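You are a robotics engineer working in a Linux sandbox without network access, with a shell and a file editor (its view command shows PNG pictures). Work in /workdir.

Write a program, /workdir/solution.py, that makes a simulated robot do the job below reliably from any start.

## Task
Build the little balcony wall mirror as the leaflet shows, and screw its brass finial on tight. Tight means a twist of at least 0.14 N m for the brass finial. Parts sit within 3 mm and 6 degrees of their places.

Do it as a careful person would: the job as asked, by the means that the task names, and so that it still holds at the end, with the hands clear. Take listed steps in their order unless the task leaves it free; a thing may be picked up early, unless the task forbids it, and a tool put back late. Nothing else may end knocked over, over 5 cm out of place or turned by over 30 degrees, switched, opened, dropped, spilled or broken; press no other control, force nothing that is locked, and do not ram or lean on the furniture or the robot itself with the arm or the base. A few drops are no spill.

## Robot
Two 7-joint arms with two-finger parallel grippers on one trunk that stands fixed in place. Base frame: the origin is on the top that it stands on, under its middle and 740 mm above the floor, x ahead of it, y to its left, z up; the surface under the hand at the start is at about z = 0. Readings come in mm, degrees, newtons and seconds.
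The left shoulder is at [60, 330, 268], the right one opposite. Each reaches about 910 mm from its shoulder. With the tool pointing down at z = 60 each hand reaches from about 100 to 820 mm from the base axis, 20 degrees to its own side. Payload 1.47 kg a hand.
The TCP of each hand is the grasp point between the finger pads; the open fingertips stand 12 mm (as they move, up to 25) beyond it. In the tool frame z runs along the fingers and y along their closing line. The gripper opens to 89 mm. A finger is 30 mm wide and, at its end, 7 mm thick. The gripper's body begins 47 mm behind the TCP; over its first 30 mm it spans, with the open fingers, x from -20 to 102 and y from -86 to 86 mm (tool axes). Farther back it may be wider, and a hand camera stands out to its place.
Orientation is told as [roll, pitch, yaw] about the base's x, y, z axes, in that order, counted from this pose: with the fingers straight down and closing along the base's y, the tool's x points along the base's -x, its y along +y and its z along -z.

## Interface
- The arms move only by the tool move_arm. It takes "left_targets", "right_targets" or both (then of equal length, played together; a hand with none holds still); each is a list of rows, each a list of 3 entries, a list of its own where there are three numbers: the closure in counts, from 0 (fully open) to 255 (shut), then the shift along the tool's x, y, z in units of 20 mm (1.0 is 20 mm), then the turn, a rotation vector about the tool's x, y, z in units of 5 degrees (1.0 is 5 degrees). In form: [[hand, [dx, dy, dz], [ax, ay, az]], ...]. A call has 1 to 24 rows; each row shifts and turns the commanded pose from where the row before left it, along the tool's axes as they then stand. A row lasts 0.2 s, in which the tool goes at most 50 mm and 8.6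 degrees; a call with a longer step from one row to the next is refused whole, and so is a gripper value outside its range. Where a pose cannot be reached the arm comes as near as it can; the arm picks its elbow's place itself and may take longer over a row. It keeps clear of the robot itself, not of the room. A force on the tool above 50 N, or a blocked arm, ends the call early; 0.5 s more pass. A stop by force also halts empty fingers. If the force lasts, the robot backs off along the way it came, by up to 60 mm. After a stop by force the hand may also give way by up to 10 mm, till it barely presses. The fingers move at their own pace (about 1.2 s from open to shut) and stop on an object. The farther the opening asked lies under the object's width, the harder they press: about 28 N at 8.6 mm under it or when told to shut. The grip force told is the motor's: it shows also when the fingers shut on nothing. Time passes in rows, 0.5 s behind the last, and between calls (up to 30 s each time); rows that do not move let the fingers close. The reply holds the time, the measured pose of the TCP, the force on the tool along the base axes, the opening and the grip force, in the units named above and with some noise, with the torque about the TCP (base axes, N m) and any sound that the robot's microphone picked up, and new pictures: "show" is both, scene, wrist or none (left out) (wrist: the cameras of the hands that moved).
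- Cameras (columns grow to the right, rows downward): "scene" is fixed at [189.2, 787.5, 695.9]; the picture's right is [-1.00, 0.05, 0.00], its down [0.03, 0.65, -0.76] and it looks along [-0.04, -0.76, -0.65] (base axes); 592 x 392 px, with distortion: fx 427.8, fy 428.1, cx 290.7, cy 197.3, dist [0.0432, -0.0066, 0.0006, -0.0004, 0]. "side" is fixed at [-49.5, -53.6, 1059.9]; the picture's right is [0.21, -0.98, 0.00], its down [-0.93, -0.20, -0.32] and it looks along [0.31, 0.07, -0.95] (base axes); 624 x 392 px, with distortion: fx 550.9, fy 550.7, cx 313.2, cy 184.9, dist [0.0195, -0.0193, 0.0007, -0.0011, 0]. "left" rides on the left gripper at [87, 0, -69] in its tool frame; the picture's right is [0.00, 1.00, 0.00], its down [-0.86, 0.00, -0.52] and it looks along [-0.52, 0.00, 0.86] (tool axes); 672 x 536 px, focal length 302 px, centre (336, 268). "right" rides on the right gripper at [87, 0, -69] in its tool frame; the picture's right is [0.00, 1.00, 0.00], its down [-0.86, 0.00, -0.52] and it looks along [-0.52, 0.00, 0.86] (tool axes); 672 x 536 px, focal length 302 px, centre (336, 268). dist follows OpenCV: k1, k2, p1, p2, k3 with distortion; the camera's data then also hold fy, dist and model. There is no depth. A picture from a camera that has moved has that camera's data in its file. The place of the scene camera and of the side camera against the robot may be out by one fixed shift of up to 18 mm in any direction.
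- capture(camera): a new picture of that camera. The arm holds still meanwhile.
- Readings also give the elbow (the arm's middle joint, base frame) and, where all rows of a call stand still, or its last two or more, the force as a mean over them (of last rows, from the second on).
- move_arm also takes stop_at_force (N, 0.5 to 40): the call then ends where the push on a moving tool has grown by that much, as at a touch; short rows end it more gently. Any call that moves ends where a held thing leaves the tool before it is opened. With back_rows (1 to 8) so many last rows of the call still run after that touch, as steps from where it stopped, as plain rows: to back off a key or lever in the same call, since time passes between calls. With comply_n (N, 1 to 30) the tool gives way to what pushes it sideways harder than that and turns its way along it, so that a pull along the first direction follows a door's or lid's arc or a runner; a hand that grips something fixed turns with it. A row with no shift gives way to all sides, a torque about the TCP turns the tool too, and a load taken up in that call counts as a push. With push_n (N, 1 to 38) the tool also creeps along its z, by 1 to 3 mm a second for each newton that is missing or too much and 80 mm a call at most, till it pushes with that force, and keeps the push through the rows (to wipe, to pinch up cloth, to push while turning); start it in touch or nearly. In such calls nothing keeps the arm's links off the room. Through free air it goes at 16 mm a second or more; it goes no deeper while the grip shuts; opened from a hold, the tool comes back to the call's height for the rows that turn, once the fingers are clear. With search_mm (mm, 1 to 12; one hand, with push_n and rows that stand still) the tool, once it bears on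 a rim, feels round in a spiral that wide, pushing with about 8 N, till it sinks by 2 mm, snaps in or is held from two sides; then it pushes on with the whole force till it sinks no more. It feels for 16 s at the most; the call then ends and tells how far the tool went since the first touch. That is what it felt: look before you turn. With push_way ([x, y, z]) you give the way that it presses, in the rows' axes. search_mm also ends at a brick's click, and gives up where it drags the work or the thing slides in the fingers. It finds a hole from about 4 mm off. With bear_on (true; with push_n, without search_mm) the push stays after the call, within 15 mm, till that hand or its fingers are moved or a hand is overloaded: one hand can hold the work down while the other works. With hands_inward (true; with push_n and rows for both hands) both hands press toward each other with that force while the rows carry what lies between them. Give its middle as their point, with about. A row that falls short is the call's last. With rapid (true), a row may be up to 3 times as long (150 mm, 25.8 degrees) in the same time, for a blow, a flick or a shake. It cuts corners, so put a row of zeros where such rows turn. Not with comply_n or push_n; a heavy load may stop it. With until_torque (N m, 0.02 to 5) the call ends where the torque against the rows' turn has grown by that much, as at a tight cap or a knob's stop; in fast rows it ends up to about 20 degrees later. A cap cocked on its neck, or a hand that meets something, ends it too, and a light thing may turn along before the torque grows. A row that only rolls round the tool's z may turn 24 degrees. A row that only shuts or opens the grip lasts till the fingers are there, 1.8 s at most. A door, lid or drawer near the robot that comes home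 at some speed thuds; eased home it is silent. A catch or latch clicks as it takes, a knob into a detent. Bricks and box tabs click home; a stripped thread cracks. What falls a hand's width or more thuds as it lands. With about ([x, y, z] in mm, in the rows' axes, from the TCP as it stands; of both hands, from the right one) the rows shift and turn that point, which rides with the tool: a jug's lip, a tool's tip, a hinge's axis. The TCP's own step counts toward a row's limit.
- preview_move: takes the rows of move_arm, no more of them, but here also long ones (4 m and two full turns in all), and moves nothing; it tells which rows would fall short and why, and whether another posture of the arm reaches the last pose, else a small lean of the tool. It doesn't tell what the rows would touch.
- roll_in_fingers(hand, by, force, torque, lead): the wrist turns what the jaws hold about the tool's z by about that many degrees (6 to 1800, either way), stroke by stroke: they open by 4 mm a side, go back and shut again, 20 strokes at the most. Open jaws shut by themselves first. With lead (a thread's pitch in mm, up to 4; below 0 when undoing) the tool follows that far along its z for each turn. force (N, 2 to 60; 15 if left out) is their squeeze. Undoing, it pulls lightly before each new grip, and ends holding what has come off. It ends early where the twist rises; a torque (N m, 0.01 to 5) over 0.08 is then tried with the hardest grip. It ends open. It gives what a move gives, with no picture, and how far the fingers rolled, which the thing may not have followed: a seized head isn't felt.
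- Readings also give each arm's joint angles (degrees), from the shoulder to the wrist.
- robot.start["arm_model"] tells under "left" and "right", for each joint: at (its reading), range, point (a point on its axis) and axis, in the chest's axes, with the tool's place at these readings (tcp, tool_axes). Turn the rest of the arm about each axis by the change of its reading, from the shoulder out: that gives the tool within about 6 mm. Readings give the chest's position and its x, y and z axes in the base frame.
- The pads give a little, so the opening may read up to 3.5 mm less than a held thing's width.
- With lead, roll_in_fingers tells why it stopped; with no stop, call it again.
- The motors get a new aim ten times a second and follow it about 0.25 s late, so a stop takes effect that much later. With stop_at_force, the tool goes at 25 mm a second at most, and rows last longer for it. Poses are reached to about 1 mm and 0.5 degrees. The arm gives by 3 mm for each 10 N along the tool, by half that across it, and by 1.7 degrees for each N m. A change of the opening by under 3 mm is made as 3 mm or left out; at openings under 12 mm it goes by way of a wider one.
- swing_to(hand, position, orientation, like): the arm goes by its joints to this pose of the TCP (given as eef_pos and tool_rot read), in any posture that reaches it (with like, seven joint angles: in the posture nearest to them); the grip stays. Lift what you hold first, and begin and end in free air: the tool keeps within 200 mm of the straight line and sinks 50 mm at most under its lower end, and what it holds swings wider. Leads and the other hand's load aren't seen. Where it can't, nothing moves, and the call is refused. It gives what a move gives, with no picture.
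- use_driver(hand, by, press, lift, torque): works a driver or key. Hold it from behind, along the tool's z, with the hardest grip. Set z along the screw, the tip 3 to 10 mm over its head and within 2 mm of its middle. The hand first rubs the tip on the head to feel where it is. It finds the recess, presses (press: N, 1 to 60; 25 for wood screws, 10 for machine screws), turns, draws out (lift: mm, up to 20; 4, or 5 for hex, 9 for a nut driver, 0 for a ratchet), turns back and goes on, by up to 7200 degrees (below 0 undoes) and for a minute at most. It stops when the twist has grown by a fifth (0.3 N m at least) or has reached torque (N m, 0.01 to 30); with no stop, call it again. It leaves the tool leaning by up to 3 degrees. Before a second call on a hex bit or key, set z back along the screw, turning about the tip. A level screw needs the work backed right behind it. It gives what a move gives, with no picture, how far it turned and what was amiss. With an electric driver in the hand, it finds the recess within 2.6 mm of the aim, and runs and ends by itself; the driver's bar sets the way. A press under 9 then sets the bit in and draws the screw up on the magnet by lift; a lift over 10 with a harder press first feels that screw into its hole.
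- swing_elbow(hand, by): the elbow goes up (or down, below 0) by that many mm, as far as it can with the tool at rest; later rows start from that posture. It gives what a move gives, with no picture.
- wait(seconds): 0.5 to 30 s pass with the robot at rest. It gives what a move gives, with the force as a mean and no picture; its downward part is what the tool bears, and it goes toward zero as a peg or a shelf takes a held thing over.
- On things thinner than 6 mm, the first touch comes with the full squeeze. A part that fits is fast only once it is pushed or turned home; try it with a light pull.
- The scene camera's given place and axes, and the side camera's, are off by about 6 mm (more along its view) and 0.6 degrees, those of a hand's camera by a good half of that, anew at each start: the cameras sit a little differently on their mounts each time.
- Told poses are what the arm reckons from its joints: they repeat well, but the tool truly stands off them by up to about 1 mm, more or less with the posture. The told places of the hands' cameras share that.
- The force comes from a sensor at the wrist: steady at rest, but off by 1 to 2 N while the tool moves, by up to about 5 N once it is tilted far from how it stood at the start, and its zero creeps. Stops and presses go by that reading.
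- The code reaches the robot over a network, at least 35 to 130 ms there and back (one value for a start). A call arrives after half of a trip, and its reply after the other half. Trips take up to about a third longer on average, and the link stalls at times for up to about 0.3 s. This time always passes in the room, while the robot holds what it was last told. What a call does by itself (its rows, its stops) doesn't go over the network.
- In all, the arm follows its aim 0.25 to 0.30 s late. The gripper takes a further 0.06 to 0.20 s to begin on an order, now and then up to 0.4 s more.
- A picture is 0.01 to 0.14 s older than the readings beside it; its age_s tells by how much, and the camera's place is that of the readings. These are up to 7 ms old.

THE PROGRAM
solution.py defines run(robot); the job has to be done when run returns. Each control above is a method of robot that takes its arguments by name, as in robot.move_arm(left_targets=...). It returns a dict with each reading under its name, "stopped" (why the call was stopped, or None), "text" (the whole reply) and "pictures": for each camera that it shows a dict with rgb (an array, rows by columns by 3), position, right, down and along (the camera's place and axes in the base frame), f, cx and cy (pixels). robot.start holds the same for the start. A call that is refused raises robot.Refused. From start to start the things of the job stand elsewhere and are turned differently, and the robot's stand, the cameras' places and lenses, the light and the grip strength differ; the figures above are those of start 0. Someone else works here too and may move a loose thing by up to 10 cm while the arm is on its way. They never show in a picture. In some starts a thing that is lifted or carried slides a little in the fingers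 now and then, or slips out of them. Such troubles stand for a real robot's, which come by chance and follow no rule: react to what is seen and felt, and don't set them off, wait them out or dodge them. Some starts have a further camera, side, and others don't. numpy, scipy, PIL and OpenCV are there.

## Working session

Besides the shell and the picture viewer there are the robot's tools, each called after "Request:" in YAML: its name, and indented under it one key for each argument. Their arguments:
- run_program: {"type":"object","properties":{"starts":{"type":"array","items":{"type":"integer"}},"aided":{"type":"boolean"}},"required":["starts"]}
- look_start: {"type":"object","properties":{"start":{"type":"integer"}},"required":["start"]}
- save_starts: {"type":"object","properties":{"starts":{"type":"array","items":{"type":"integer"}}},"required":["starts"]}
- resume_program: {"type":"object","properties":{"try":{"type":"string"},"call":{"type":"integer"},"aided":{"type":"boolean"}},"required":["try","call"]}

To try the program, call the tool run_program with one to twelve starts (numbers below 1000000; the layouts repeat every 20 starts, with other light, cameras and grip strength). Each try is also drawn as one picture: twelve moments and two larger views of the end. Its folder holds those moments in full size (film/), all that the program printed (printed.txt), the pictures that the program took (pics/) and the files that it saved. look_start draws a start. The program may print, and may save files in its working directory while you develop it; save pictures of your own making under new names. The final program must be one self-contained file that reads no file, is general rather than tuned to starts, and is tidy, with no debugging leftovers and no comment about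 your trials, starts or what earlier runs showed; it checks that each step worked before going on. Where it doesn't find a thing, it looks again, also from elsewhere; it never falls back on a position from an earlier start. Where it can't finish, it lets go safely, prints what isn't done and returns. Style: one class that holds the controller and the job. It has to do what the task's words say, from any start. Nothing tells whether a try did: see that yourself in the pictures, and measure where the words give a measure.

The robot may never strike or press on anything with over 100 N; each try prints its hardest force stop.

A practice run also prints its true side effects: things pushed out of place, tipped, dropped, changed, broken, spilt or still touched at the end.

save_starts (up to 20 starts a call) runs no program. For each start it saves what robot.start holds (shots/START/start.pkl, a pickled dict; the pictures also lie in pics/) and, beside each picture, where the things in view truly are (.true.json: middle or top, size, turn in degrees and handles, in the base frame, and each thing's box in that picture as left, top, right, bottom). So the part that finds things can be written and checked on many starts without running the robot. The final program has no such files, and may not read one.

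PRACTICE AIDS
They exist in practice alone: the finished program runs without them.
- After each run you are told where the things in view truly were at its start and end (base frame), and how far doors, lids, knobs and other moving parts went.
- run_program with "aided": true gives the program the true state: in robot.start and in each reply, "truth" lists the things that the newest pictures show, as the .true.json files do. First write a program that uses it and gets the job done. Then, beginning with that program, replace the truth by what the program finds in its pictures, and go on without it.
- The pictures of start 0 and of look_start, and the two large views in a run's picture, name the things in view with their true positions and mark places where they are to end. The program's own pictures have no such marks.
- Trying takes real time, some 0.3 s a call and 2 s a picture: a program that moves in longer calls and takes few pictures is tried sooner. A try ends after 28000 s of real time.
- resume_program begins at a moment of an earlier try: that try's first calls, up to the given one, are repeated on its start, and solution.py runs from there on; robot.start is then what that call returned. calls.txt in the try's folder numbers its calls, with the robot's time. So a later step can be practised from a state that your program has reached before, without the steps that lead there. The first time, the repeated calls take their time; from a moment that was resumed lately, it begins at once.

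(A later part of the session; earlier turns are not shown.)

View /workdir/pics/a.png

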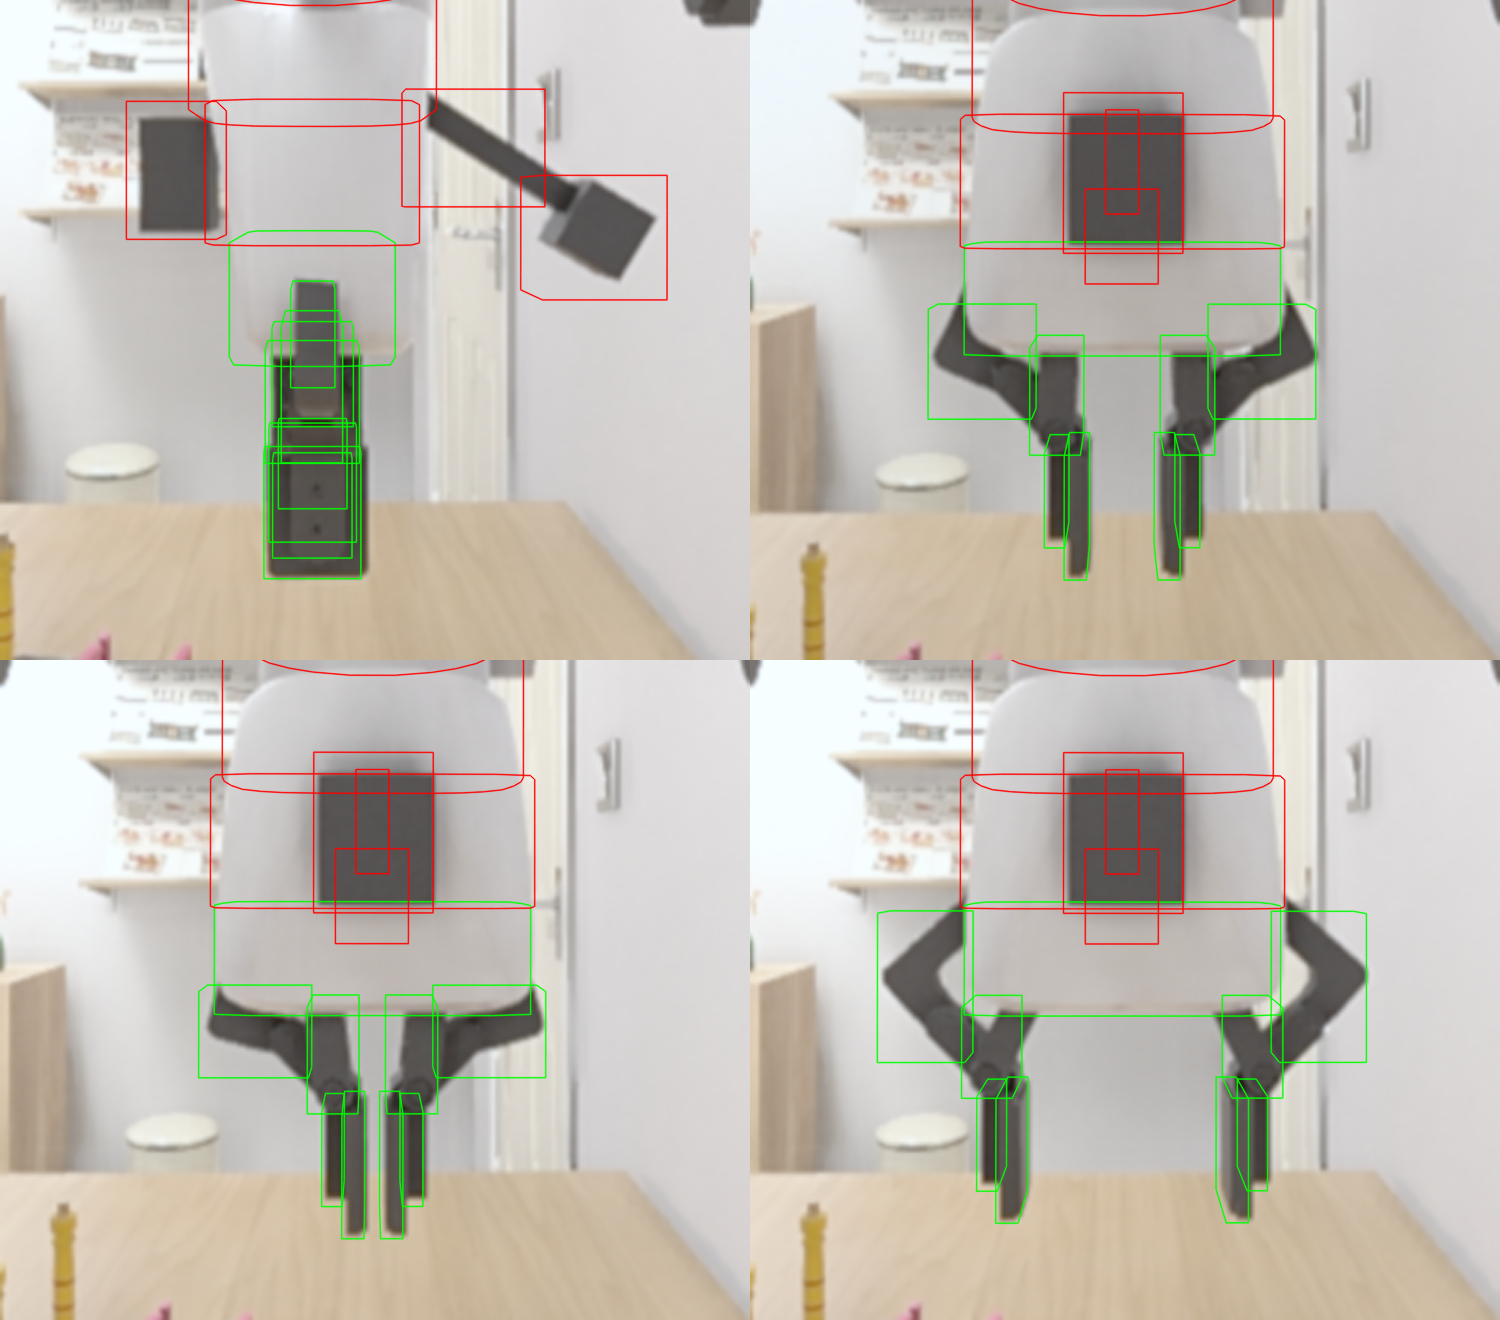

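View /workdir/pics/b.png

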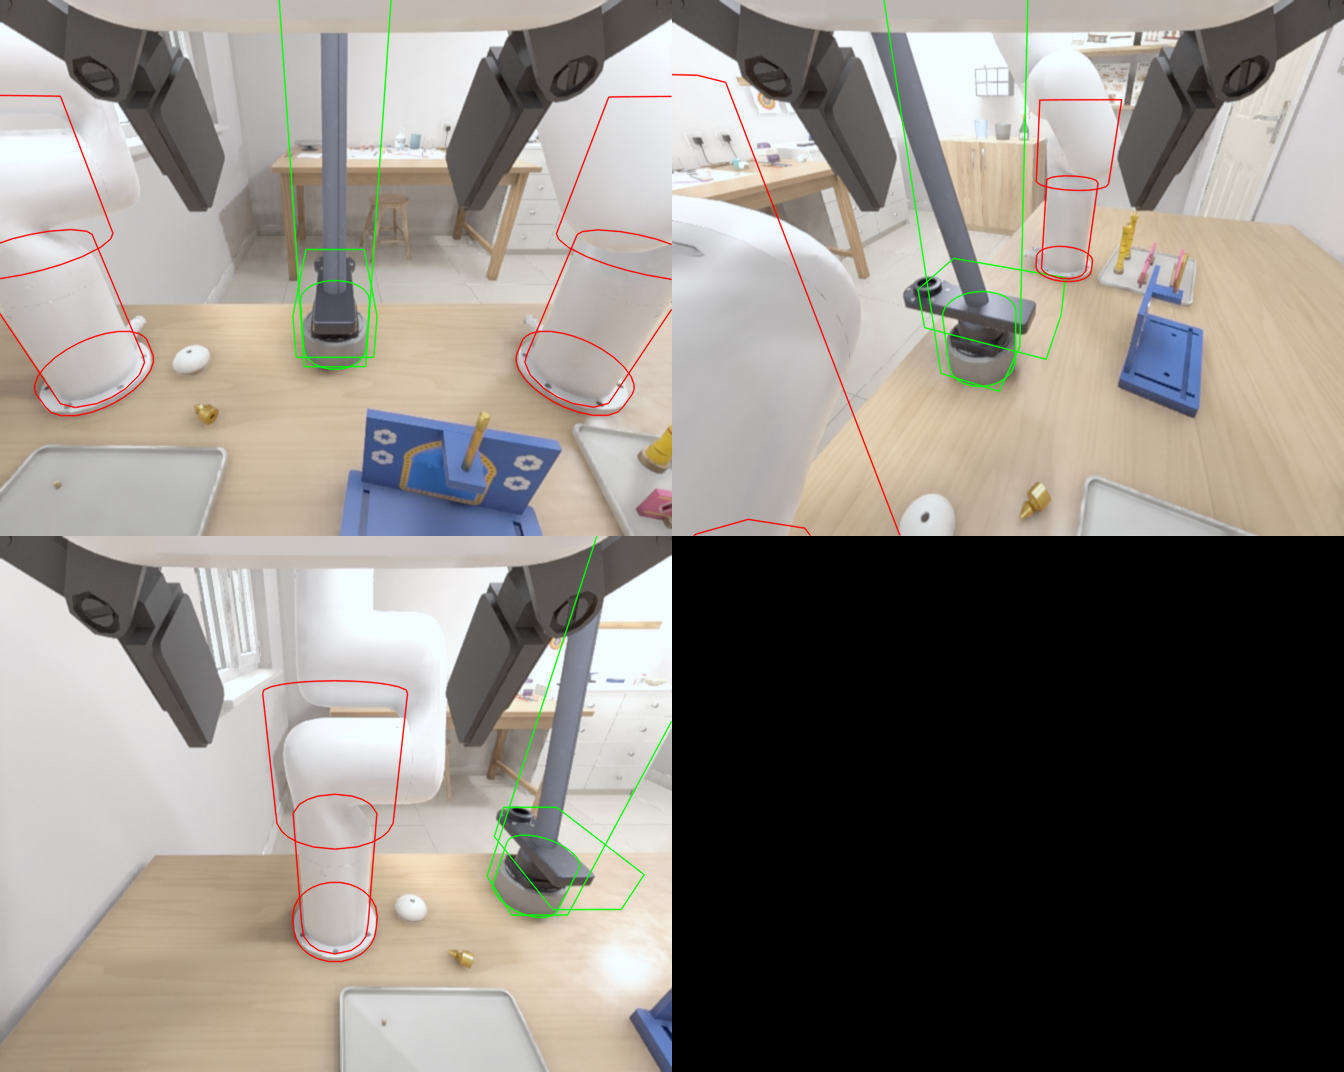

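```bash
cd /workdir; ls . src dev runs 2>/dev/null | head -120; wc -l src/*.py; cat mk.sh; cat src/10_geometry.py src/20_shapes.py
```

```text
.:
dev
mk.sh
mont.py
pics
runs
shots
solution.py
src
start0
tab.py

dev:
base.py
gather.py
lib.py
lib2.py
m.py
meas.py
mv.py
ortho.py
p0.pkl
prac.py
run_a.py
run_survey.py
run_x.py
sv.py
t1.py
t10.py
t11.py
t12.py
t13.py
t14.py
t15.py
t16.py
t17.py
t18.py
t19.py
t2.py
t20.py
t3.py
t4.py
t5.py
t6.py
t7.py
t8.py
t9.py

runs:
002_start0
003_start0
004_start0
005_start0
006_start0
007_start1
007_start2
008_start12
008_start13
008_start15
008_start16
008_start17
008_start18
008_start3
008_start4
008_start7
008_start8
009_start0
009_start2
009_start5
010_start0
010_start2
010_start5
011_start0
011_start5
012_start5
013_start2

src:
10_geometry.py
20_shapes.py
30_vision.py
35_arms.py
38_plan.py
40_core.py
50_look.py
60_handle.py
   82 src/10_geometry.py
  261 src/20_shapes.py
  264 src/30_vision.py
   95 src/35_arms.py
   58 src/38_plan.py
  153 src/40_core.py
  139 src/50_look.py
  169 src/60_handle.py
 1221 total
#!/bin/sh
cd /workdir && cat src/*.py dev/prac.py dev/$1.py > solution.py && python3 -c "exec(open('solution.py').read().replace(\"open('log.txt','w')\",'None'))" && wc -l solution.py
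"""Builds the balcony wall mirror: short railings, long railing, pillars, canopy, dome, finial.

Lengths are in mm and angles in degrees. A pose is a 4 x 4 matrix in the base frame.
Every thing is found by fitting its shape to the pictures of the hand cameras.
"""
import functools
import itertools
from types import SimpleNamespace as Record

import cv2
import numpy as np
from scipy.optimize import least_squares
from scipy.spatial.transform import Rotation

inverse = np.linalg.inv
norm = np.linalg.norm
UP = np.array([0.0, 0.0, 1.0])


# ---------------------------------------------------------------- poses

def frame(place=(0, 0, 0), roll=0.0, pitch=0.0, yaw=0.0):
    pose = np.eye(4)
    pose[:3, :3] = Rotation.from_euler("xyz", [roll, pitch, yaw], degrees=True).as_matrix()
    pose[:3, 3] = place
    return pose


def twist(vector):
    """The pose given by a shift and a rotation vector."""
    pose = np.eye(4)
    pose[:3, :3] = cv2.Rodrigues(np.radians(np.asarray(vector[3:], float)))[0]
    pose[:3, 3] = vector[:3]
    return pose


def untwist(pose):
    return np.r_[pose[:3, 3], Rotation.from_matrix(pose[:3, :3]).as_rotvec(degrees=True)]


def shifted(pose, shift):
    """The pose moved along the base's axes."""
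    pose = pose.copy()
    pose[:3, 3] += shift
    return pose


def between(start, goal, share):
    pose = start @ twist(untwist(inverse(start) @ goal) * [0, 0, 0, share, share, share])
    return shifted(pose, share * (goal[:3, 3] - start[:3, 3]))


def apart(one, other):
    """Distance and angle between two poses."""
    step = untwist(inverse(one) @ other)
    return norm(step[:3]), norm(step[3:])


def carry(pose, points):
    return np.asarray(points, float) @ pose[:3, :3].T + pose[:3, 3]


def bearing(vector):
    return np.degrees(np.arctan2(vector[1], vector[0]))


def wrapped(angle):
    return (angle + 180) % 360 - 180


def tilt_of(pose):
    return np.degrees(np.arccos(np.clip(pose[2, 2], -1, 1)))


FINGERS_DOWN = np.diag([-1.0, 1.0, -1.0, 1.0])


def tool_pose(place, heading, lean=0.0):
    """The hand camera looks toward the heading; a lean above 0 raises the camera's side."""
    return frame(place, 0, lean, heading) @ FINGERS_DOWN


# ---------------------------------------------------------------- shapes

BLUE, PINK, RED, YELLOW, BRASS, WHITE = range(6)


def solid(x, y, z, rounding=0.0):
    """A box by its three spans (a lone number is a span about 0), its upright corners rounded."""
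    spans = np.array([(-s, s) if np.isscalar(s) else sorted(s) for s in (x, y, z)], float)
    return Record(low=spans[:, 0], high=spans[:, 1], rounding=rounding)


def rod(radius, z, x=0.0, y=0.0):
    return solid((x - radius, x + radius), (y - radius, y + radius), z, radius)


def edge(start, end, normal, colour, hollow=False, spacing=3.0):
    """Samples of a sharp edge, as rows of point, direction, face normal, colour and kind.

    Seen from outside, the face lies to the left of the edge. Beyond a hollow edge it is darker.
    """
    start, end = np.array(start, float), np.array(end, float)
    length = norm(end - start)
    count = max(2, round(length / spacing))
    return [np.r_[start + (end - start) * (i + 0.5) / count, (end - start) / length, normal, colour, hollow]
            for i in range(count)]


def rectangle(x, y, z, colour, inset=1.0, spacing=3.0):
    """The four edges of a level face, short of its corners."""
    (x0, x1), (y0, y1) = x, y
    sides = [((x0 + inset, y0), (x1 - inset, y0)), ((x1, y0 + inset), (x1, y1 - inset)),
             ((x1 - inset, y1), (x0 + inset, y1)), ((x0, y1 - inset), (x0, y0 + inset))]
    return [row for a, b in sides for row in edge((*a, z), (*b, z), UP, colour, spacing=spacing)]


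def circle(radius, z, colour, face, x=0.0, y=0.0, count=16):
    """A round edge of a "top" or "bottom" face, of a "hole", or of the wall "above" or "below" it."""
    rows = []
    for angle in np.linspace(0, 2 * np.pi, count, endpoint=False):
        out = np.array([np.cos(angle), np.sin(angle), 0])
        normal, way = {"top": (UP, 1), "hole": (UP, -1), "bottom": (-UP, -1),
                       "above": (out, 1), "below": (out, -1)}[face]
        rows.append(np.r_[(x, y, z) + radius * out, way * np.cross(UP, out), normal, colour, face == "hole"])
    return rows


def flank(profile, colour, spacing=2.0):
    """Samples of a turned surface, as rows of radius, height, radial and axial normal and colour."""
    rows = []
    for a, b in zip(np.array(profile, float), np.array(profile[1:], float)):
        length = norm(b - a)
        count = max(1, round(length / spacing))
        rows += [np.r_[a + (b - a) * (i + 0.5) / count, (b - a)[::-1] * (1, -1) / length, colour]
                 for i in range(count)]
    return rows


def surface(solids, spacing):
    """Points all over the solids."""
    clouds = []
    for box in solids:
        grids = [np.linspace(a, b, int((b - a) / spacing) + 2) for a, b in zip(box.low, box.high)]
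        points = np.stack(np.meshgrid(*grids), -1).reshape(-1, 3)
        points = points[((points == box.low) | (points == box.high)).any(1)]
        core = np.clip(points[:, :2], box.low[:2] + box.rounding, box.high[:2] - box.rounding)
        out = points[:, :2] - core
        points[:, :2] = core + out * np.minimum(1, box.rounding / (norm(out, axis=1, keepdims=True) + 1e-9))
        clouds.append(points)
    return np.vstack(clouds)


def turned(profile):
    angles = np.linspace(0, 2 * np.pi, 16, endpoint=False)
    return np.array([(r * np.cos(a), r * np.sin(a), z) for r, z in profile for a in angles])


def shape(colour, solids, edges, flanks=(), hull=None, period=360):
    """Solids block sight and motion, the hull spans what shows the colour, the look repeats by the period."""
    hull = surface(solids, 400.0) if hull is None else hull
    return Record(colour=colour, solids=solids, edges=np.array(edges), flanks=np.array(flanks).reshape(-1, 5),
                  hull=hull, middle=(hull.min(0) + hull.max(0)) / 2, points=surface(solids, 10.0), period=period)


def sill_shape():
    """The origin is on the table under the stud; the wall stands on the side of +y."""
    rows = rectangle((-85, 85), (-58, 36), 18, BLUE, inset=5, spacing=4.5)
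    rows += rectangle((-72, 72), (26.2, 34), 118, BLUE, spacing=6)
    rows += edge((-12, 25, 118), (-12, -9, 118), UP, BLUE) + edge((12, -9, 118), (12, 25, 118), UP, BLUE)
    rows += edge((-11, -9.9, 118), (11, -9.9, 118), UP, BLUE)
    for s in (-1, 1):
        low, high = (22, 114)[::s]
        rows += edge((s * 72, 26.2, low), (s * 72, 26.2, high), (0, -1, 0), BLUE, spacing=6)
        rows += edge((s * 72, 34, low), (s * 72, 34, high), (s, 0, 0), BLUE, spacing=6)
        rows += edge((-s * 60, -40 + s * 3.35, 18), (s * 60, -40 + s * 3.35, 18), UP, BLUE, True)
        rows += edge((s * 78.4, -40 + s * 2, 18), (s * 78.4, -40 - s * 2, 18), UP, BLUE, True)
        rows += circle(3.8, 18, BLUE, "hole", s * 46, -18, 12)
        for x in (-66, 66):
            front, back = (19, -35)[::s]
            rows += edge((x + s * 3.3, front, 18), (x + s * 3.3, back, 18), UP, BLUE, True)
            rows += edge((x - s * 2, -16 + s * 36.3, 18), (x + s * 2, -16 + s * 36.3, 18), UP, BLUE, True)
    body = [solid(85, (-58, 36), (0, 18), 4), solid(72, (26.2, 34), (18, 118)), solid(12, (-9.9, 26.2), (108, 118))]
    return shape(BLUE, body + [rod(3, (118, 176))], rows, flank([(3, 142), (3, 174)], BRASS), surface(body, 400.0))


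def railing_shape(half, notches, depth, period):
    """The origin is under the middle; the notches are open at the top, or at the bottom."""
    ends = np.sort(np.r_[-half, half, np.add(notches, 4.7), np.add(notches, -4.7)]).reshape(-1, 2)
    tops, feet = (ends, [(-half, half)]) if depth[1] > 19 else ([(-half, half)], ends)
    rows = []
    for span in tops:
        rows += rectangle(span, (-3, 3), 38, PINK, inset=0.8, spacing=1.5)
    for s in (-1, 1):
        for a, b in feet:
            a, b = (b - 1, a + 1)[::s]
            rows += edge((a, s * 3, 0), (b, s * 3, 0), (0, s, 0), PINK)
        for a, b in tops:
            a, b = (a + 1, b - 1)[::s]
            rows += edge((a, s * 3, 38), (b, s * 3, 38), (0, s, 0), PINK)
        rows += edge((s * half, -2.2 * s, 0), (s * half, 2.2 * s, 0), (s, 0, 0), PINK, spacing=1.5)
        for side in (-1, 1):
            low, high = (1, 37)[::s * side]
            rows += edge((s * half, side * 3, low), (s * half, side * 3, high), (s, 0, 0), PINK)
            rows += edge((s * half, side * 3, high), (s * half, side * 3, low), (0, side, 0), PINK)
            low, high = (depth[0] + 2, depth[1] - 2)[::s * side]
            for x in np.subtract(notches, s * 3.4):
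                rows += edge((x, side * 3, high), (x, side * 3, low), (0, side, 0), PINK, spacing=1.5)
    posts = np.sort(np.r_[-half, half, np.add(notches, 3.4), np.add(notches, -3.4)]).reshape(-1, 2)
    solids = [solid(span, 3, depth) for span in posts] + [solid(half, 3, (19, 38 - max(depth, key=lambda z: abs(z - 19))))]
    return shape(PINK, solids, rows, period=period)


def pillar_shape():
    """The origin is at the end of the lower tenon."""
    flanks = flank([(8.5, 10), (8.5, 18)], YELLOW, 1.0) + flank([(8.5, 100), (8.5, 108)], YELLOW, 1.0)
    flanks += flank([(6.7, 32), (6.7, 86)], YELLOW)
    rows = circle(8.5, 9, YELLOW, "above", count=24) + circle(8.5, 109, YELLOW, "top", count=24)
    rows += circle(8.5, 109, YELLOW, "below") + circle(8.5, 9, YELLOW, "bottom")
    for z in (51, 67):
        rows += circle(6.9, z - 1.1, YELLOW, "below") + circle(6.9, z + 1.1, YELLOW, "above")
    solids = [rod(3.5, (0, 118)), rod(6.7, (9, 109)), rod(8.5, (9, 19)), rod(8.5, (99, 109))]
    return shape(YELLOW, solids, rows, flanks, turned([(8, 9), (8, 109)]), period=0)


def canopy_shape():
    """The origin is under the stud's hole; the pillars' holes lie on the side of -y."""
    rows = rectangle((-80, 80), (-50, 36), 10, RED, inset=5) + rectangle((-27, 27), (-27, 27), 22, YELLOW, spacing=2)
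    rows += circle(3.35, 22, YELLOW, "hole")
    for s in (-1, 1):
        rows += [np.r_[row[:10], 0] for row in circle(4.4, 10, RED, "hole", s * 46, -18)]
    plate = solid(80, (-50, 36), (0, 10), 4)
    return shape(RED, [plate, solid(27, 27, (10, 22))], rows, hull=surface([plate], 400.0))


def dome_shape():
    """The origin is under the hole."""
    angles = np.radians(np.arange(3, 76, 3))
    profile = list(zip(25.1 * np.cos(angles), 8.8 + 19.9 * np.sin(angles)))
    rows = circle(3.35, 27.2, WHITE, "hole") + circle(25.1, 11, WHITE, "above", count=48)
    rows += circle(25.2, 10.5, WHITE, "top", count=48)
    solids = [rod(24.5, (4, 10.5)), rod(18, (0, 22)), rod(8, (0, 26))]
    return shape(WHITE, solids, rows, flank(profile, WHITE, 0.5), turned(profile + [(18, 0)]), period=0)


def finial_shape():
    """The origin is under the hole."""
    profile = [(10.1, 0.6), (10.1, 13.2), (4.3, 17.5), (7, 21.5), (1, 32)]
    flanks = flank(profile[:2], BRASS, 0.8) + flank([(6.7, 22), (1.5, 31.1)], BRASS, 0.8)
    rows = circle(10.1, 0.1, BRASS, "above", count=32) + circle(10.1, 0.1, BRASS, "bottom", count=32)
    rows += circle(10.1, 13.6, BRASS, "top", count=32) + circle(7, 21.5, BRASS, "bottom", count=24)
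    solids = [rod(10.1, (0, 13.6)), rod(4.3, (13, 26)), rod(1, (26, 32))]
    return shape(BRASS, solids, rows, flanks, turned(profile), period=0)


def tray_shape(x, y):
    rims = [solid(x, (s * (y - 5), s * y), (0, 13)) for s in (-1, 1)]
    rims += [solid((s * (x - 5), s * x), y, (0, 13)) for s in (-1, 1)]
    rows = rectangle((-x, x), (-y, y), 13, WHITE, inset=14, spacing=6)
    return shape(WHITE, [solid(x, y, (0, 5))] + rims, rows, period=180)


def leaflet_shape():
    """The origin is in the middle of the lower edge, with z out of the printed face."""
    corners = [(-210, 190, 0), (-210, 0, 0), (210, 0, 0), (210, 190, 0)]
    rows = [row for a, b in zip(corners, corners[1:]) for row in edge(a, b, UP, WHITE, spacing=6)]
    return shape(WHITE, [solid(210, (0, 313), (-100, 0))], rows, hull=surface([solid(210, (0, 313), 1)], 400.0))


SHAPES = {
    "leaflet": leaflet_shape(),
    "railing tray": tray_shape(105, 90),
    "canopy tray": tray_shape(105, 100),
    "sill": sill_shape(),
    "canopy": canopy_shape(),
    "long railing": railing_shape(78, [-66, 66], (0, 19), 180),
    "short railing": railing_shape(36, [-24], (19, 38), 360),
    "pillar": pillar_shape(),
    "dome": dome_shape(),
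    "finial": finial_shape(),
}
TRAYS = ("railing tray", "canopy tray")
RAILINGS = ("long railing", "short railing")
PAIRS = ("short railing", "pillar")

# Kinds that may be taken for each other are sorted out together; earlier families mask the later ones.
FAMILIES = [("leaflet",), ("sill",), TRAYS, ("canopy",), RAILINGS, ("pillar",), ("dome",), ("finial",)]

# The ways in which a thing can rest on a floor at z = 0.
POSTURES = {kind: [frame()] for kind in SHAPES}
POSTURES["leaflet"] = [frame(roll=58)]
POSTURES["pillar"] = [frame((0, 0, 2)), frame((0, 0, 8.5), pitch=90)]
POSTURES["finial"] += [frame((0, 0, 10.1), pitch=90)]
POSTURES["long railing"] += [frame((0, 0, 3), roll=90)]
POSTURES["short railing"] += [frame((0, 0, 3), roll=90), frame((0, 0, 3), roll=-90)]


def likenesses(kind):
    """The turns about its own z after which a thing looks the same."""
    return [frame(yaw=angle) for angle in range(0, 360, SHAPES[kind].period or 15)]


def fingertip(gap):
    """How far the fingertips stand beyond the TCP."""
    return np.sqrt(55.0 ** 2 - (gap / 2 - 8.9) ** 2) - 30.0


def gripper_solids(gap):
    """Fingers, links and the front of the body, then the rest of the hand, in the tool's frame."""
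    tip, half = fingertip(gap), gap / 2
    solids = [solid(24, 51, (-80, -47), 8)]
    for s in (-1, 1):
        solids += [solid(15, (s * half, s * (half + 7)), (tip - 39, tip)),
                   solid(12, (s * (half + 7), s * (half + 13.5)), (tip - 39, tip - 9)),
                   solid(14, (s * (half + 2), s * (half + 18)), (-48, tip - 39)),
                   solid(8, (s * (half + 18), s * (54 + 0.38 * gap)), (-50 - 0.42 * gap, tip - 49))]
    rest = [solid(31, 51, (-120, -80), 12), solid(38, 48, (-165, -120), 25), rod(43, (-290, -165)),
            solid((-58, -30), 16, (-123, -80)), solid((72, 111), 15, (-100, -61)), solid((30, 75), 6, (-128, -90))]
    return solids, rest


def distance(points, box):
    """From each point to the solid; below 0 inside it."""
    out = np.maximum(box.low - points, points - box.high)
    flat = out[:, :2] + box.rounding
    side = norm(np.maximum(flat, 0), axis=1) + np.minimum(flat.max(1), 0) - box.rounding
    both = np.stack([side, out[:, 2]], 1)
    return norm(np.maximum(both, 0), axis=1) + np.minimum(both.max(1), 0)


def hidden(eye, points, solids, margin):
    """Which points the solids, grown by the margin, hide from the eye."""
    rays = eye - points
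    rays[np.abs(rays) < 1e-9] = 1e-9
    blocked = np.zeros(len(points), bool)
    for box in solids:
        grow = margin - np.array([0.3, 0.3, 0]) * box.rounding * (margin < 0)
        a, b = (box.low - grow - points) / rays, (box.high + grow - points) / rays
        enter, leave = np.minimum(a, b).max(1), np.maximum(a, b).min(1)
        blocked |= (leave > np.maximum(enter, 0)) & (enter < 1)
    return blocked
```

```bash
cd /workdir; cat src/35_arms.py src/38_plan.py src/40_core.py
```

```text
# ---------------------------------------------------------------- arms

SIDES = {"left": 1, "right": -1}
OTHER = {"left": "right", "right": "left"}


def arm_chain(start, hand):
    """The arm's joints and tool at the start, in the base frame."""
    model, chest, tool = start["arm_model"][hand], np.eye(4), np.eye(4)
    chest[:3, :3], chest[:3, 3] = np.transpose(start["chest axes"]), start["chest position"]
    tool[:3, :3], tool[:3, 3] = Rotation.from_matrix(np.transpose(model["tool_axes"])).as_matrix(), model["tcp"]
    axes = np.array(model["axis"]) @ chest[:3, :3].T
    return Record(at=np.array(model["at"]), limits=np.array(model["range"]), points=carry(chest, model["point"]),
                  axes=axes / norm(axes, axis=1, keepdims=True), tool=chest @ tool, side=SIDES[hand])


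def arm_at(arm, angles):
    """The tool's pose, and each joint's point and axis."""
    turn, shift, points, axes = np.eye(3), np.zeros(3), [], []
    for point, axis, angle in zip(arm.points, arm.axes, np.radians(angles - arm.at)):
        points.append(turn @ point + shift)
        axes.append(turn @ axis)
        turn = turn @ cv2.Rodrigues(axis * angle)[0]
        shift = points[-1] - turn @ point
    pose = np.eye(4)
    pose[:3, :3], pose[:3, 3] = turn, shift
    return pose @ arm.tool, np.array(points), np.array(axes)


def joints_for(arm, pose, near=None):
    """Joint angles that reach the pose well inside their ranges, or None: elbow up, unless near others."""
    if near is not None:
        return solve_joints(arm, pose, near, 0)
    way = bearing(carry(pose, (0, 0, -200)) - arm.points[0])
    roll = 180 - arm.side * (way - bearing(pose[:3, 1]) + 90)
    for swing in (0, -1, 1):
        seed = [-arm.side * way + 45 * swing, -17, -30 * swing, 120, 50 * swing, 75, wrapped(roll - 60 * swing)]
        angles = solve_joints(arm, pose, seed, 20)
        if angles is not None and arm_at(arm, angles)[1][3, 2] > 330:
            return angles
    return None


def solve_joints(arm, pose, seed, relaxing):
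    """For the first so many steps the spare freedom straightens the arm and draws it from its limits."""
    low, high = (arm.limits + (7, -7)).T
    angles = np.array(seed, float)
    for step in range(40):
        tool, points, axes = arm_at(arm, angles)
        miss = np.r_[(pose[:3, 3] - tool[:3, 3]) / 300, cv2.Rodrigues(pose[:3, :3] @ tool[:3, :3].T)[0].ravel()]
        if step >= relaxing and norm(miss) < 1e-3:
            return angles
        slopes = np.vstack([np.cross(axes, tool[:3, 3] - points).T / 300, axes.T])
        ease = (np.clip(angles, low + 15, high - 15) - angles - angles * (0, 0, 0.1, 0, 0.1, 0, 0)) * (step < relaxing)
        free = np.ones(7)
        for _ in range(2):
            solver = (slopes * free).T @ inverse(slopes * free @ slopes.T + 1e-3 * np.eye(6))
            change = np.degrees(solver @ miss) + ease * free - solver @ slopes @ (ease * free)
            free = 1.0 * ((angles > low) | (change > 0)) * ((angles < high) | (change < 0))
            if free.all():
                break
        angles = np.clip(angles + change * 25 / max(25, np.abs(change).max()), low, high)
    return None


def limbs(arm, angles):
    """Upper arm and forearm as obstacles."""
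    points = arm_at(arm, angles)[1]
    obstacles = []
    for a, b in (points[[1, 3]], points[[3, 5]]):
        slope = np.degrees(np.arccos((b - a)[2] / norm(b - a)))
        obstacles.append((frame(a, 0, slope, bearing(b - a)), [rod(65, (-50, norm(b - a) + 50))]))
    return obstacles


@functools.lru_cache(maxsize=None)
def hand_cloud(gap):
    """Points all over the hand, each with the room that it wants: fingers may pass closer than the rest."""
    near, rest = gripper_solids(gap)
    fingers, body = surface(near[1:], 5.0), surface(near[:1] + rest, 12.0)
    return np.vstack([fingers, body]), np.r_[np.zeros(len(fingers)), np.full(len(body), 3.0)]


def clearance(points, margins, obstacles, enough=40.0):
    """The least room between the points, less their margins, and the obstacles: pairs of pose and solids."""
    least = enough
    for pose, solids in obstacles:
        local = carry(inverse(pose), points)
        low, high = local.min(0), local.max(0)
        for box in solids:
            if np.maximum(box.low - high, low - box.high).max() < least + np.max(margins):
                least = min(least, (distance(local, box) - margins).min())
    return least


# ---------------------------------------------------------------- grasps and steps

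def grasp(width, contact, heading, lean, bite, aside=0.0, cost=0.0):
    """The tool's pose in a part's frame. The fingertips pass the contact point by the bite."""
    tool = tool_pose(contact, heading, lean) @ frame((-aside, 0, bite - fingertip(width)))
    return Record(tool=tool, width=width, cost=cost + abs(lean) / 15)


def railing_grasps(places, headings):
    return [grasp(6, (x, 0, 30), heading, lean, 9, cost=abs(x) / 25)
            for x in places for heading in headings for lean in range(-40, 41, 10)]


def round_grasps(width, height, bites, leans):
    """Leaning fingers take the part near their lower corner."""
    return [grasp(width, (0, 0, height), 0, lean, bite, -np.sign(lean) * aside, (bites[0] - bite + aside) / 5)
            for lean in leans for bite in bites for aside in ((0, 5, 10) if lean else (0,))]


GRASPS = {
    "short railing": railing_grasps((0, -8, -16, -22), (0, 180)),
    "long railing": railing_grasps((0, -20, 20, -40, 40, -50, 50), (0,)),
    "pillar": [grasp(17, (0, 0, 104), 0, lean, 16 if abs(lean) < 30 else 7) for lean in range(-30, 91, 10)],
    "canopy": [grasp(54, (0, 0, 16), heading, 0, 3.5) for heading in (0, 90, 180, 270)],
    "dome": round_grasps(50, 8, (5, 3.5), range(-30, 41, 10)),
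    "finial": round_grasps(20, 7, (5,), (0,)),
}
LYING_FINIAL_GRASPS = [grasp(20, (0, 0, 7), 0, 90, 7.5, -10)]

# In the leaflet's order: the part, its seat in the sill's frame, and how far above the seat it first meets it.
STEPS = [Record(kind=kind, seat=seat, entry=entry, hand=hand) for kind, seat, entry, hand in (
    ("short railing", frame((-66, -16, 9), yaw=90), 9, "left"),
    ("short railing", frame((66, -16, 9), yaw=90), 9, "left"),
    ("long railing", frame((0, -40, 9)), 38, "left"),
    ("pillar", frame((-46, -18, 9)), 9, "left"),
    ("pillar", frame((46, -18, 9)), 9, "left"),
    ("canopy", frame((0, 0, 118)), 58, "right"),
    ("dome", frame((0, 0, 140)), 36, "right"),
    ("finial", frame((0, 0, 168)), 8, "right"),
)]

# Where the right hand looks from, as place, heading and lean; the left hand takes the mirror images.
LOOKOUTS = [((260, -220, 400), 0, 0), ((360, -200, 370), 180, 10), ((190, -230, 300), 135, 25),
            ((340, -450, 370), 180, 10), ((380, 0, 400), 180, 10), ((300, -400, 380), 90, 10),
            ((330, -100, 380), -90, 10), ((200, 0, 420), -30, 0)]


def lookout(hand, number):
    (x, y, z), heading, lean = LOOKOUTS[number]
    return tool_pose((x, -SIDES[hand] * y, z), -SIDES[hand] * heading, lean)


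def viewpoint(target, reach, heading, lean):
    """The tool's pose that shows the target from that far, just in front of the fingers."""
    tool = tool_pose((0, 0, 0), heading, lean)
    return shifted(tool, target - carry(tool, np.add((87, 0, -69), np.multiply(reach, (-0.39, 0, 0.92)))))


# ---------------------------------------------------------------- the job

ROOM = [solid(1500, 1500, (-100, 0)), solid((690, 900), 1500, (0, 900))]
UNSEEN = ROOM + [solid((120, 700), 900, (0, 180)), solid((470, 700), 900, (0, 270))]
TRUNK = [rod(50, (0, 90)), solid((-60, 105), 45, (80, 140)), solid(45, 45, (0, 900))]
COLUMN = [rod(64, (0, 25)), rod(52, (0, 200)), rod(72, (200, 345))]

# Shares of a contour that match the picture: enough to believe in a thing, and to stop looking for a better one.
TRUSTED, SURE = 0.5, 0.7
FOUND = 1.05

# From how many pixels across a picture may overrule an earlier one.
CLOSE = {"canopy": 65, "long railing": 32, "short railing": 25, "pillar": 35, "dome": 32, "finial": 25}


class MirrorBuilder:
    """Moves both arms, keeps track of the things on the table and builds the mirror."""

    def __init__(self, robot):
        self.robot = robot
        self.readings = dict(robot.start)
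        self.arms = {hand: arm_chain(robot.start, hand) for hand in SIDES}
        self.mounts = {hand: np.eye(4) for hand in SIDES}
        self.closures = {hand: 0 for hand in SIDES}
        self.casts = {hand: [] for hand in SIDES}
        self.things = []
        self.upset = {"finial"}

    # ------------------------------------------------------------ readings and plain moves

    def call(self, control, **arguments):
        reply = getattr(self.robot, control)(**arguments)
        self.readings.update(reply)
        return reply

    def tool(self, hand):
        return frame(self.readings[hand + "_eef_pos"], *self.readings[hand + "_tool_rot"]) @ FINGERS_DOWN

    def angles(self, hand):
        return np.array(self.readings[hand + "_joint angles"], float)

    def gap(self, hand):
        return min(max(self.readings[hand + "_finger_gap"], 0.0), 89.0)

    def rows(self, hand, goal, step, turn=8.0):
        start = self.tool(hand)
        length, angle = apart(start, goal)
        count = int(max(length / step, angle / turn) + 1)
        poses = [between(start, goal, i / count) for i in range(count + 1)]
        steps = [untwist(inverse(a) @ b) for a, b in zip(poses, poses[1:])]
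        return [[self.closures[hand], (s[:3] / 20).tolist(), (s[3:] / 5).tolist()] for s in steps]

    def play(self, hand, rows, **options):
        """Tells whether all rows ran."""
        for first in range(0, len(rows), 24):
            if self.call("move_arm", **{hand + "_targets": rows[first:first + 24]}, **options)["stopped"]:
                return False
        return True

    def move(self, hand, goal, step=25.0, **options):
        """Goes straight to the goal."""
        if not self.play(hand, self.rows(hand, goal, step), **options) or apart(self.tool(hand), goal)[0] > 4:
            raise RuntimeError(f"the {hand} hand was stopped on its way: {self.readings['stopped']}")

    def set_gap(self, hand, gap):
        self.closures[hand] = int(np.clip(round(255 * (1 - gap / 88.9)), 0, 255))
        self.play(hand, [[self.closures[hand], [0, 0, 0], [0, 0, 0]]])

    # ------------------------------------------------------------ room to move

    def load(self, hand):
        return next((thing for thing in self.things if thing.carrier == hand), None)

    def robot_parts(self, hand):
        """The trunk and the other arm."""
        other = OTHER[hand]
        found = [(np.eye(4), TRUNK), (self.tool(other), sum(gripper_solids(self.gap(other)), []))]
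        found += [(frame(arm.points[0] * (1, 1, 0)), COLUMN) for arm in self.arms.values()]
        return found + limbs(self.arms[other], self.angles(other))

    def solids_of(self, things):
        return [(self.place_of(thing), SHAPES[thing.kind].solids) for thing in things]

    def obstacles(self, hand, without=None):
        things = [thing for thing in self.things if thing is not without and thing.carrier != hand]
        return [(np.eye(4), ROOM if self.loose("leaflet") else UNSEEN)] + self.robot_parts(hand) + self.solids_of(things)

    def place_of(self, thing):
        """A thing's pose is kept in the frame of its carrier: a hand, the sill or none."""
        if thing.carrier in SIDES:
            return self.tool(thing.carrier) @ thing.pose
        return self.sill.pose @ thing.pose if thing.carrier else thing.pose

    def loose(self, kind):
        return [thing for thing in self.things if thing.kind == kind and thing.carrier is None]

    @property
    def sill(self):
        return self.loose("sill")[0]

    def room(self, hand, tools, obstacles):
        """The least room that the hand and its load have at these poses."""
        points, margins = hand_cloud(round(self.gap(hand)))
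        load = self.load(hand)
        if load:
            points = np.vstack([points, carry(load.pose, SHAPES[load.kind].points)])
            margins = np.pad(margins, (0, len(points) - len(margins)))
        least = 40.0
        for tool in tools:
            least = clearance(carry(tool, points), margins, obstacles, least)
        return least

    def travel(self, hand, goal):
        """Rises, swings over whatever stands in the way and comes straight down to the goal."""
        arm, start, obstacles = self.arms[hand], self.tool(hand), self.obstacles(hand)
        length, angle = apart(start, goal)
        if length < 150 and angle < 35 and joints_for(arm, goal, self.angles(hand)) is not None:
            if self.room(hand, [between(start, goal, share) for share in np.linspace(0, 1, 9)], obstacles) > 10:
                return self.move(hand, goal)
        final = joints_for(arm, goal)
        for height in range(int(min(start[2, 3], goal[2, 3])), 560, 25) if final is not None else ():
            above, over = (shifted(pose, UP * max(0, height - pose[2, 3])) for pose in (start, goal))
            first, last = joints_for(arm, above, self.angles(hand)), joints_for(arm, over, final)
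            first = self.angles(hand) if height <= start[2, 3] else first
            if first is None or last is None:
                continue
            way = np.linspace(first, last, int(np.abs(last - first).max() / 4) + 8)
            if self.room(hand, [arm_at(arm, angles)[0] for angles in way], obstacles) > 20:
                if apart(self.tool(hand), above)[0] > 2:
                    self.move(hand, above)
                if self.swing(hand, first, last, over):
                    return self.move(hand, goal) if height > goal[2, 3] else None
        raise RuntimeError(f"the {hand} hand finds no free way")

    def swing(self, hand, first, last, goal, splits=2):
        """Goes by the joints; a swing that is refused is tried in halves. Tells whether it got there."""
        turn = Rotation.from_matrix((goal @ FINGERS_DOWN)[:3, :3]).as_euler("xyz", degrees=True)
        try:
            reply = self.call("swing_to", hand=hand, position=goal[:3, 3].tolist(), orientation=turn.tolist(),
                              like=last.tolist())
        except self.robot.Refused:
            middle = (first + last) / 2
            return (splits > 0 and self.swing(hand, first, middle, arm_at(self.arms[hand], middle)[0], splits - 1)
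                    and self.swing(hand, middle, last, goal, splits - 1))
        if reply["stopped"]:
            raise RuntimeError(f"the {hand} hand was stopped on its way: {reply['stopped']}")
        return True

    def park(self, hand):
        goal = tool_pose((300, SIDES[hand] * 480, 440), 180)
        if apart(self.tool(hand), goal)[0] > 10:
            self.travel(hand, goal)
```

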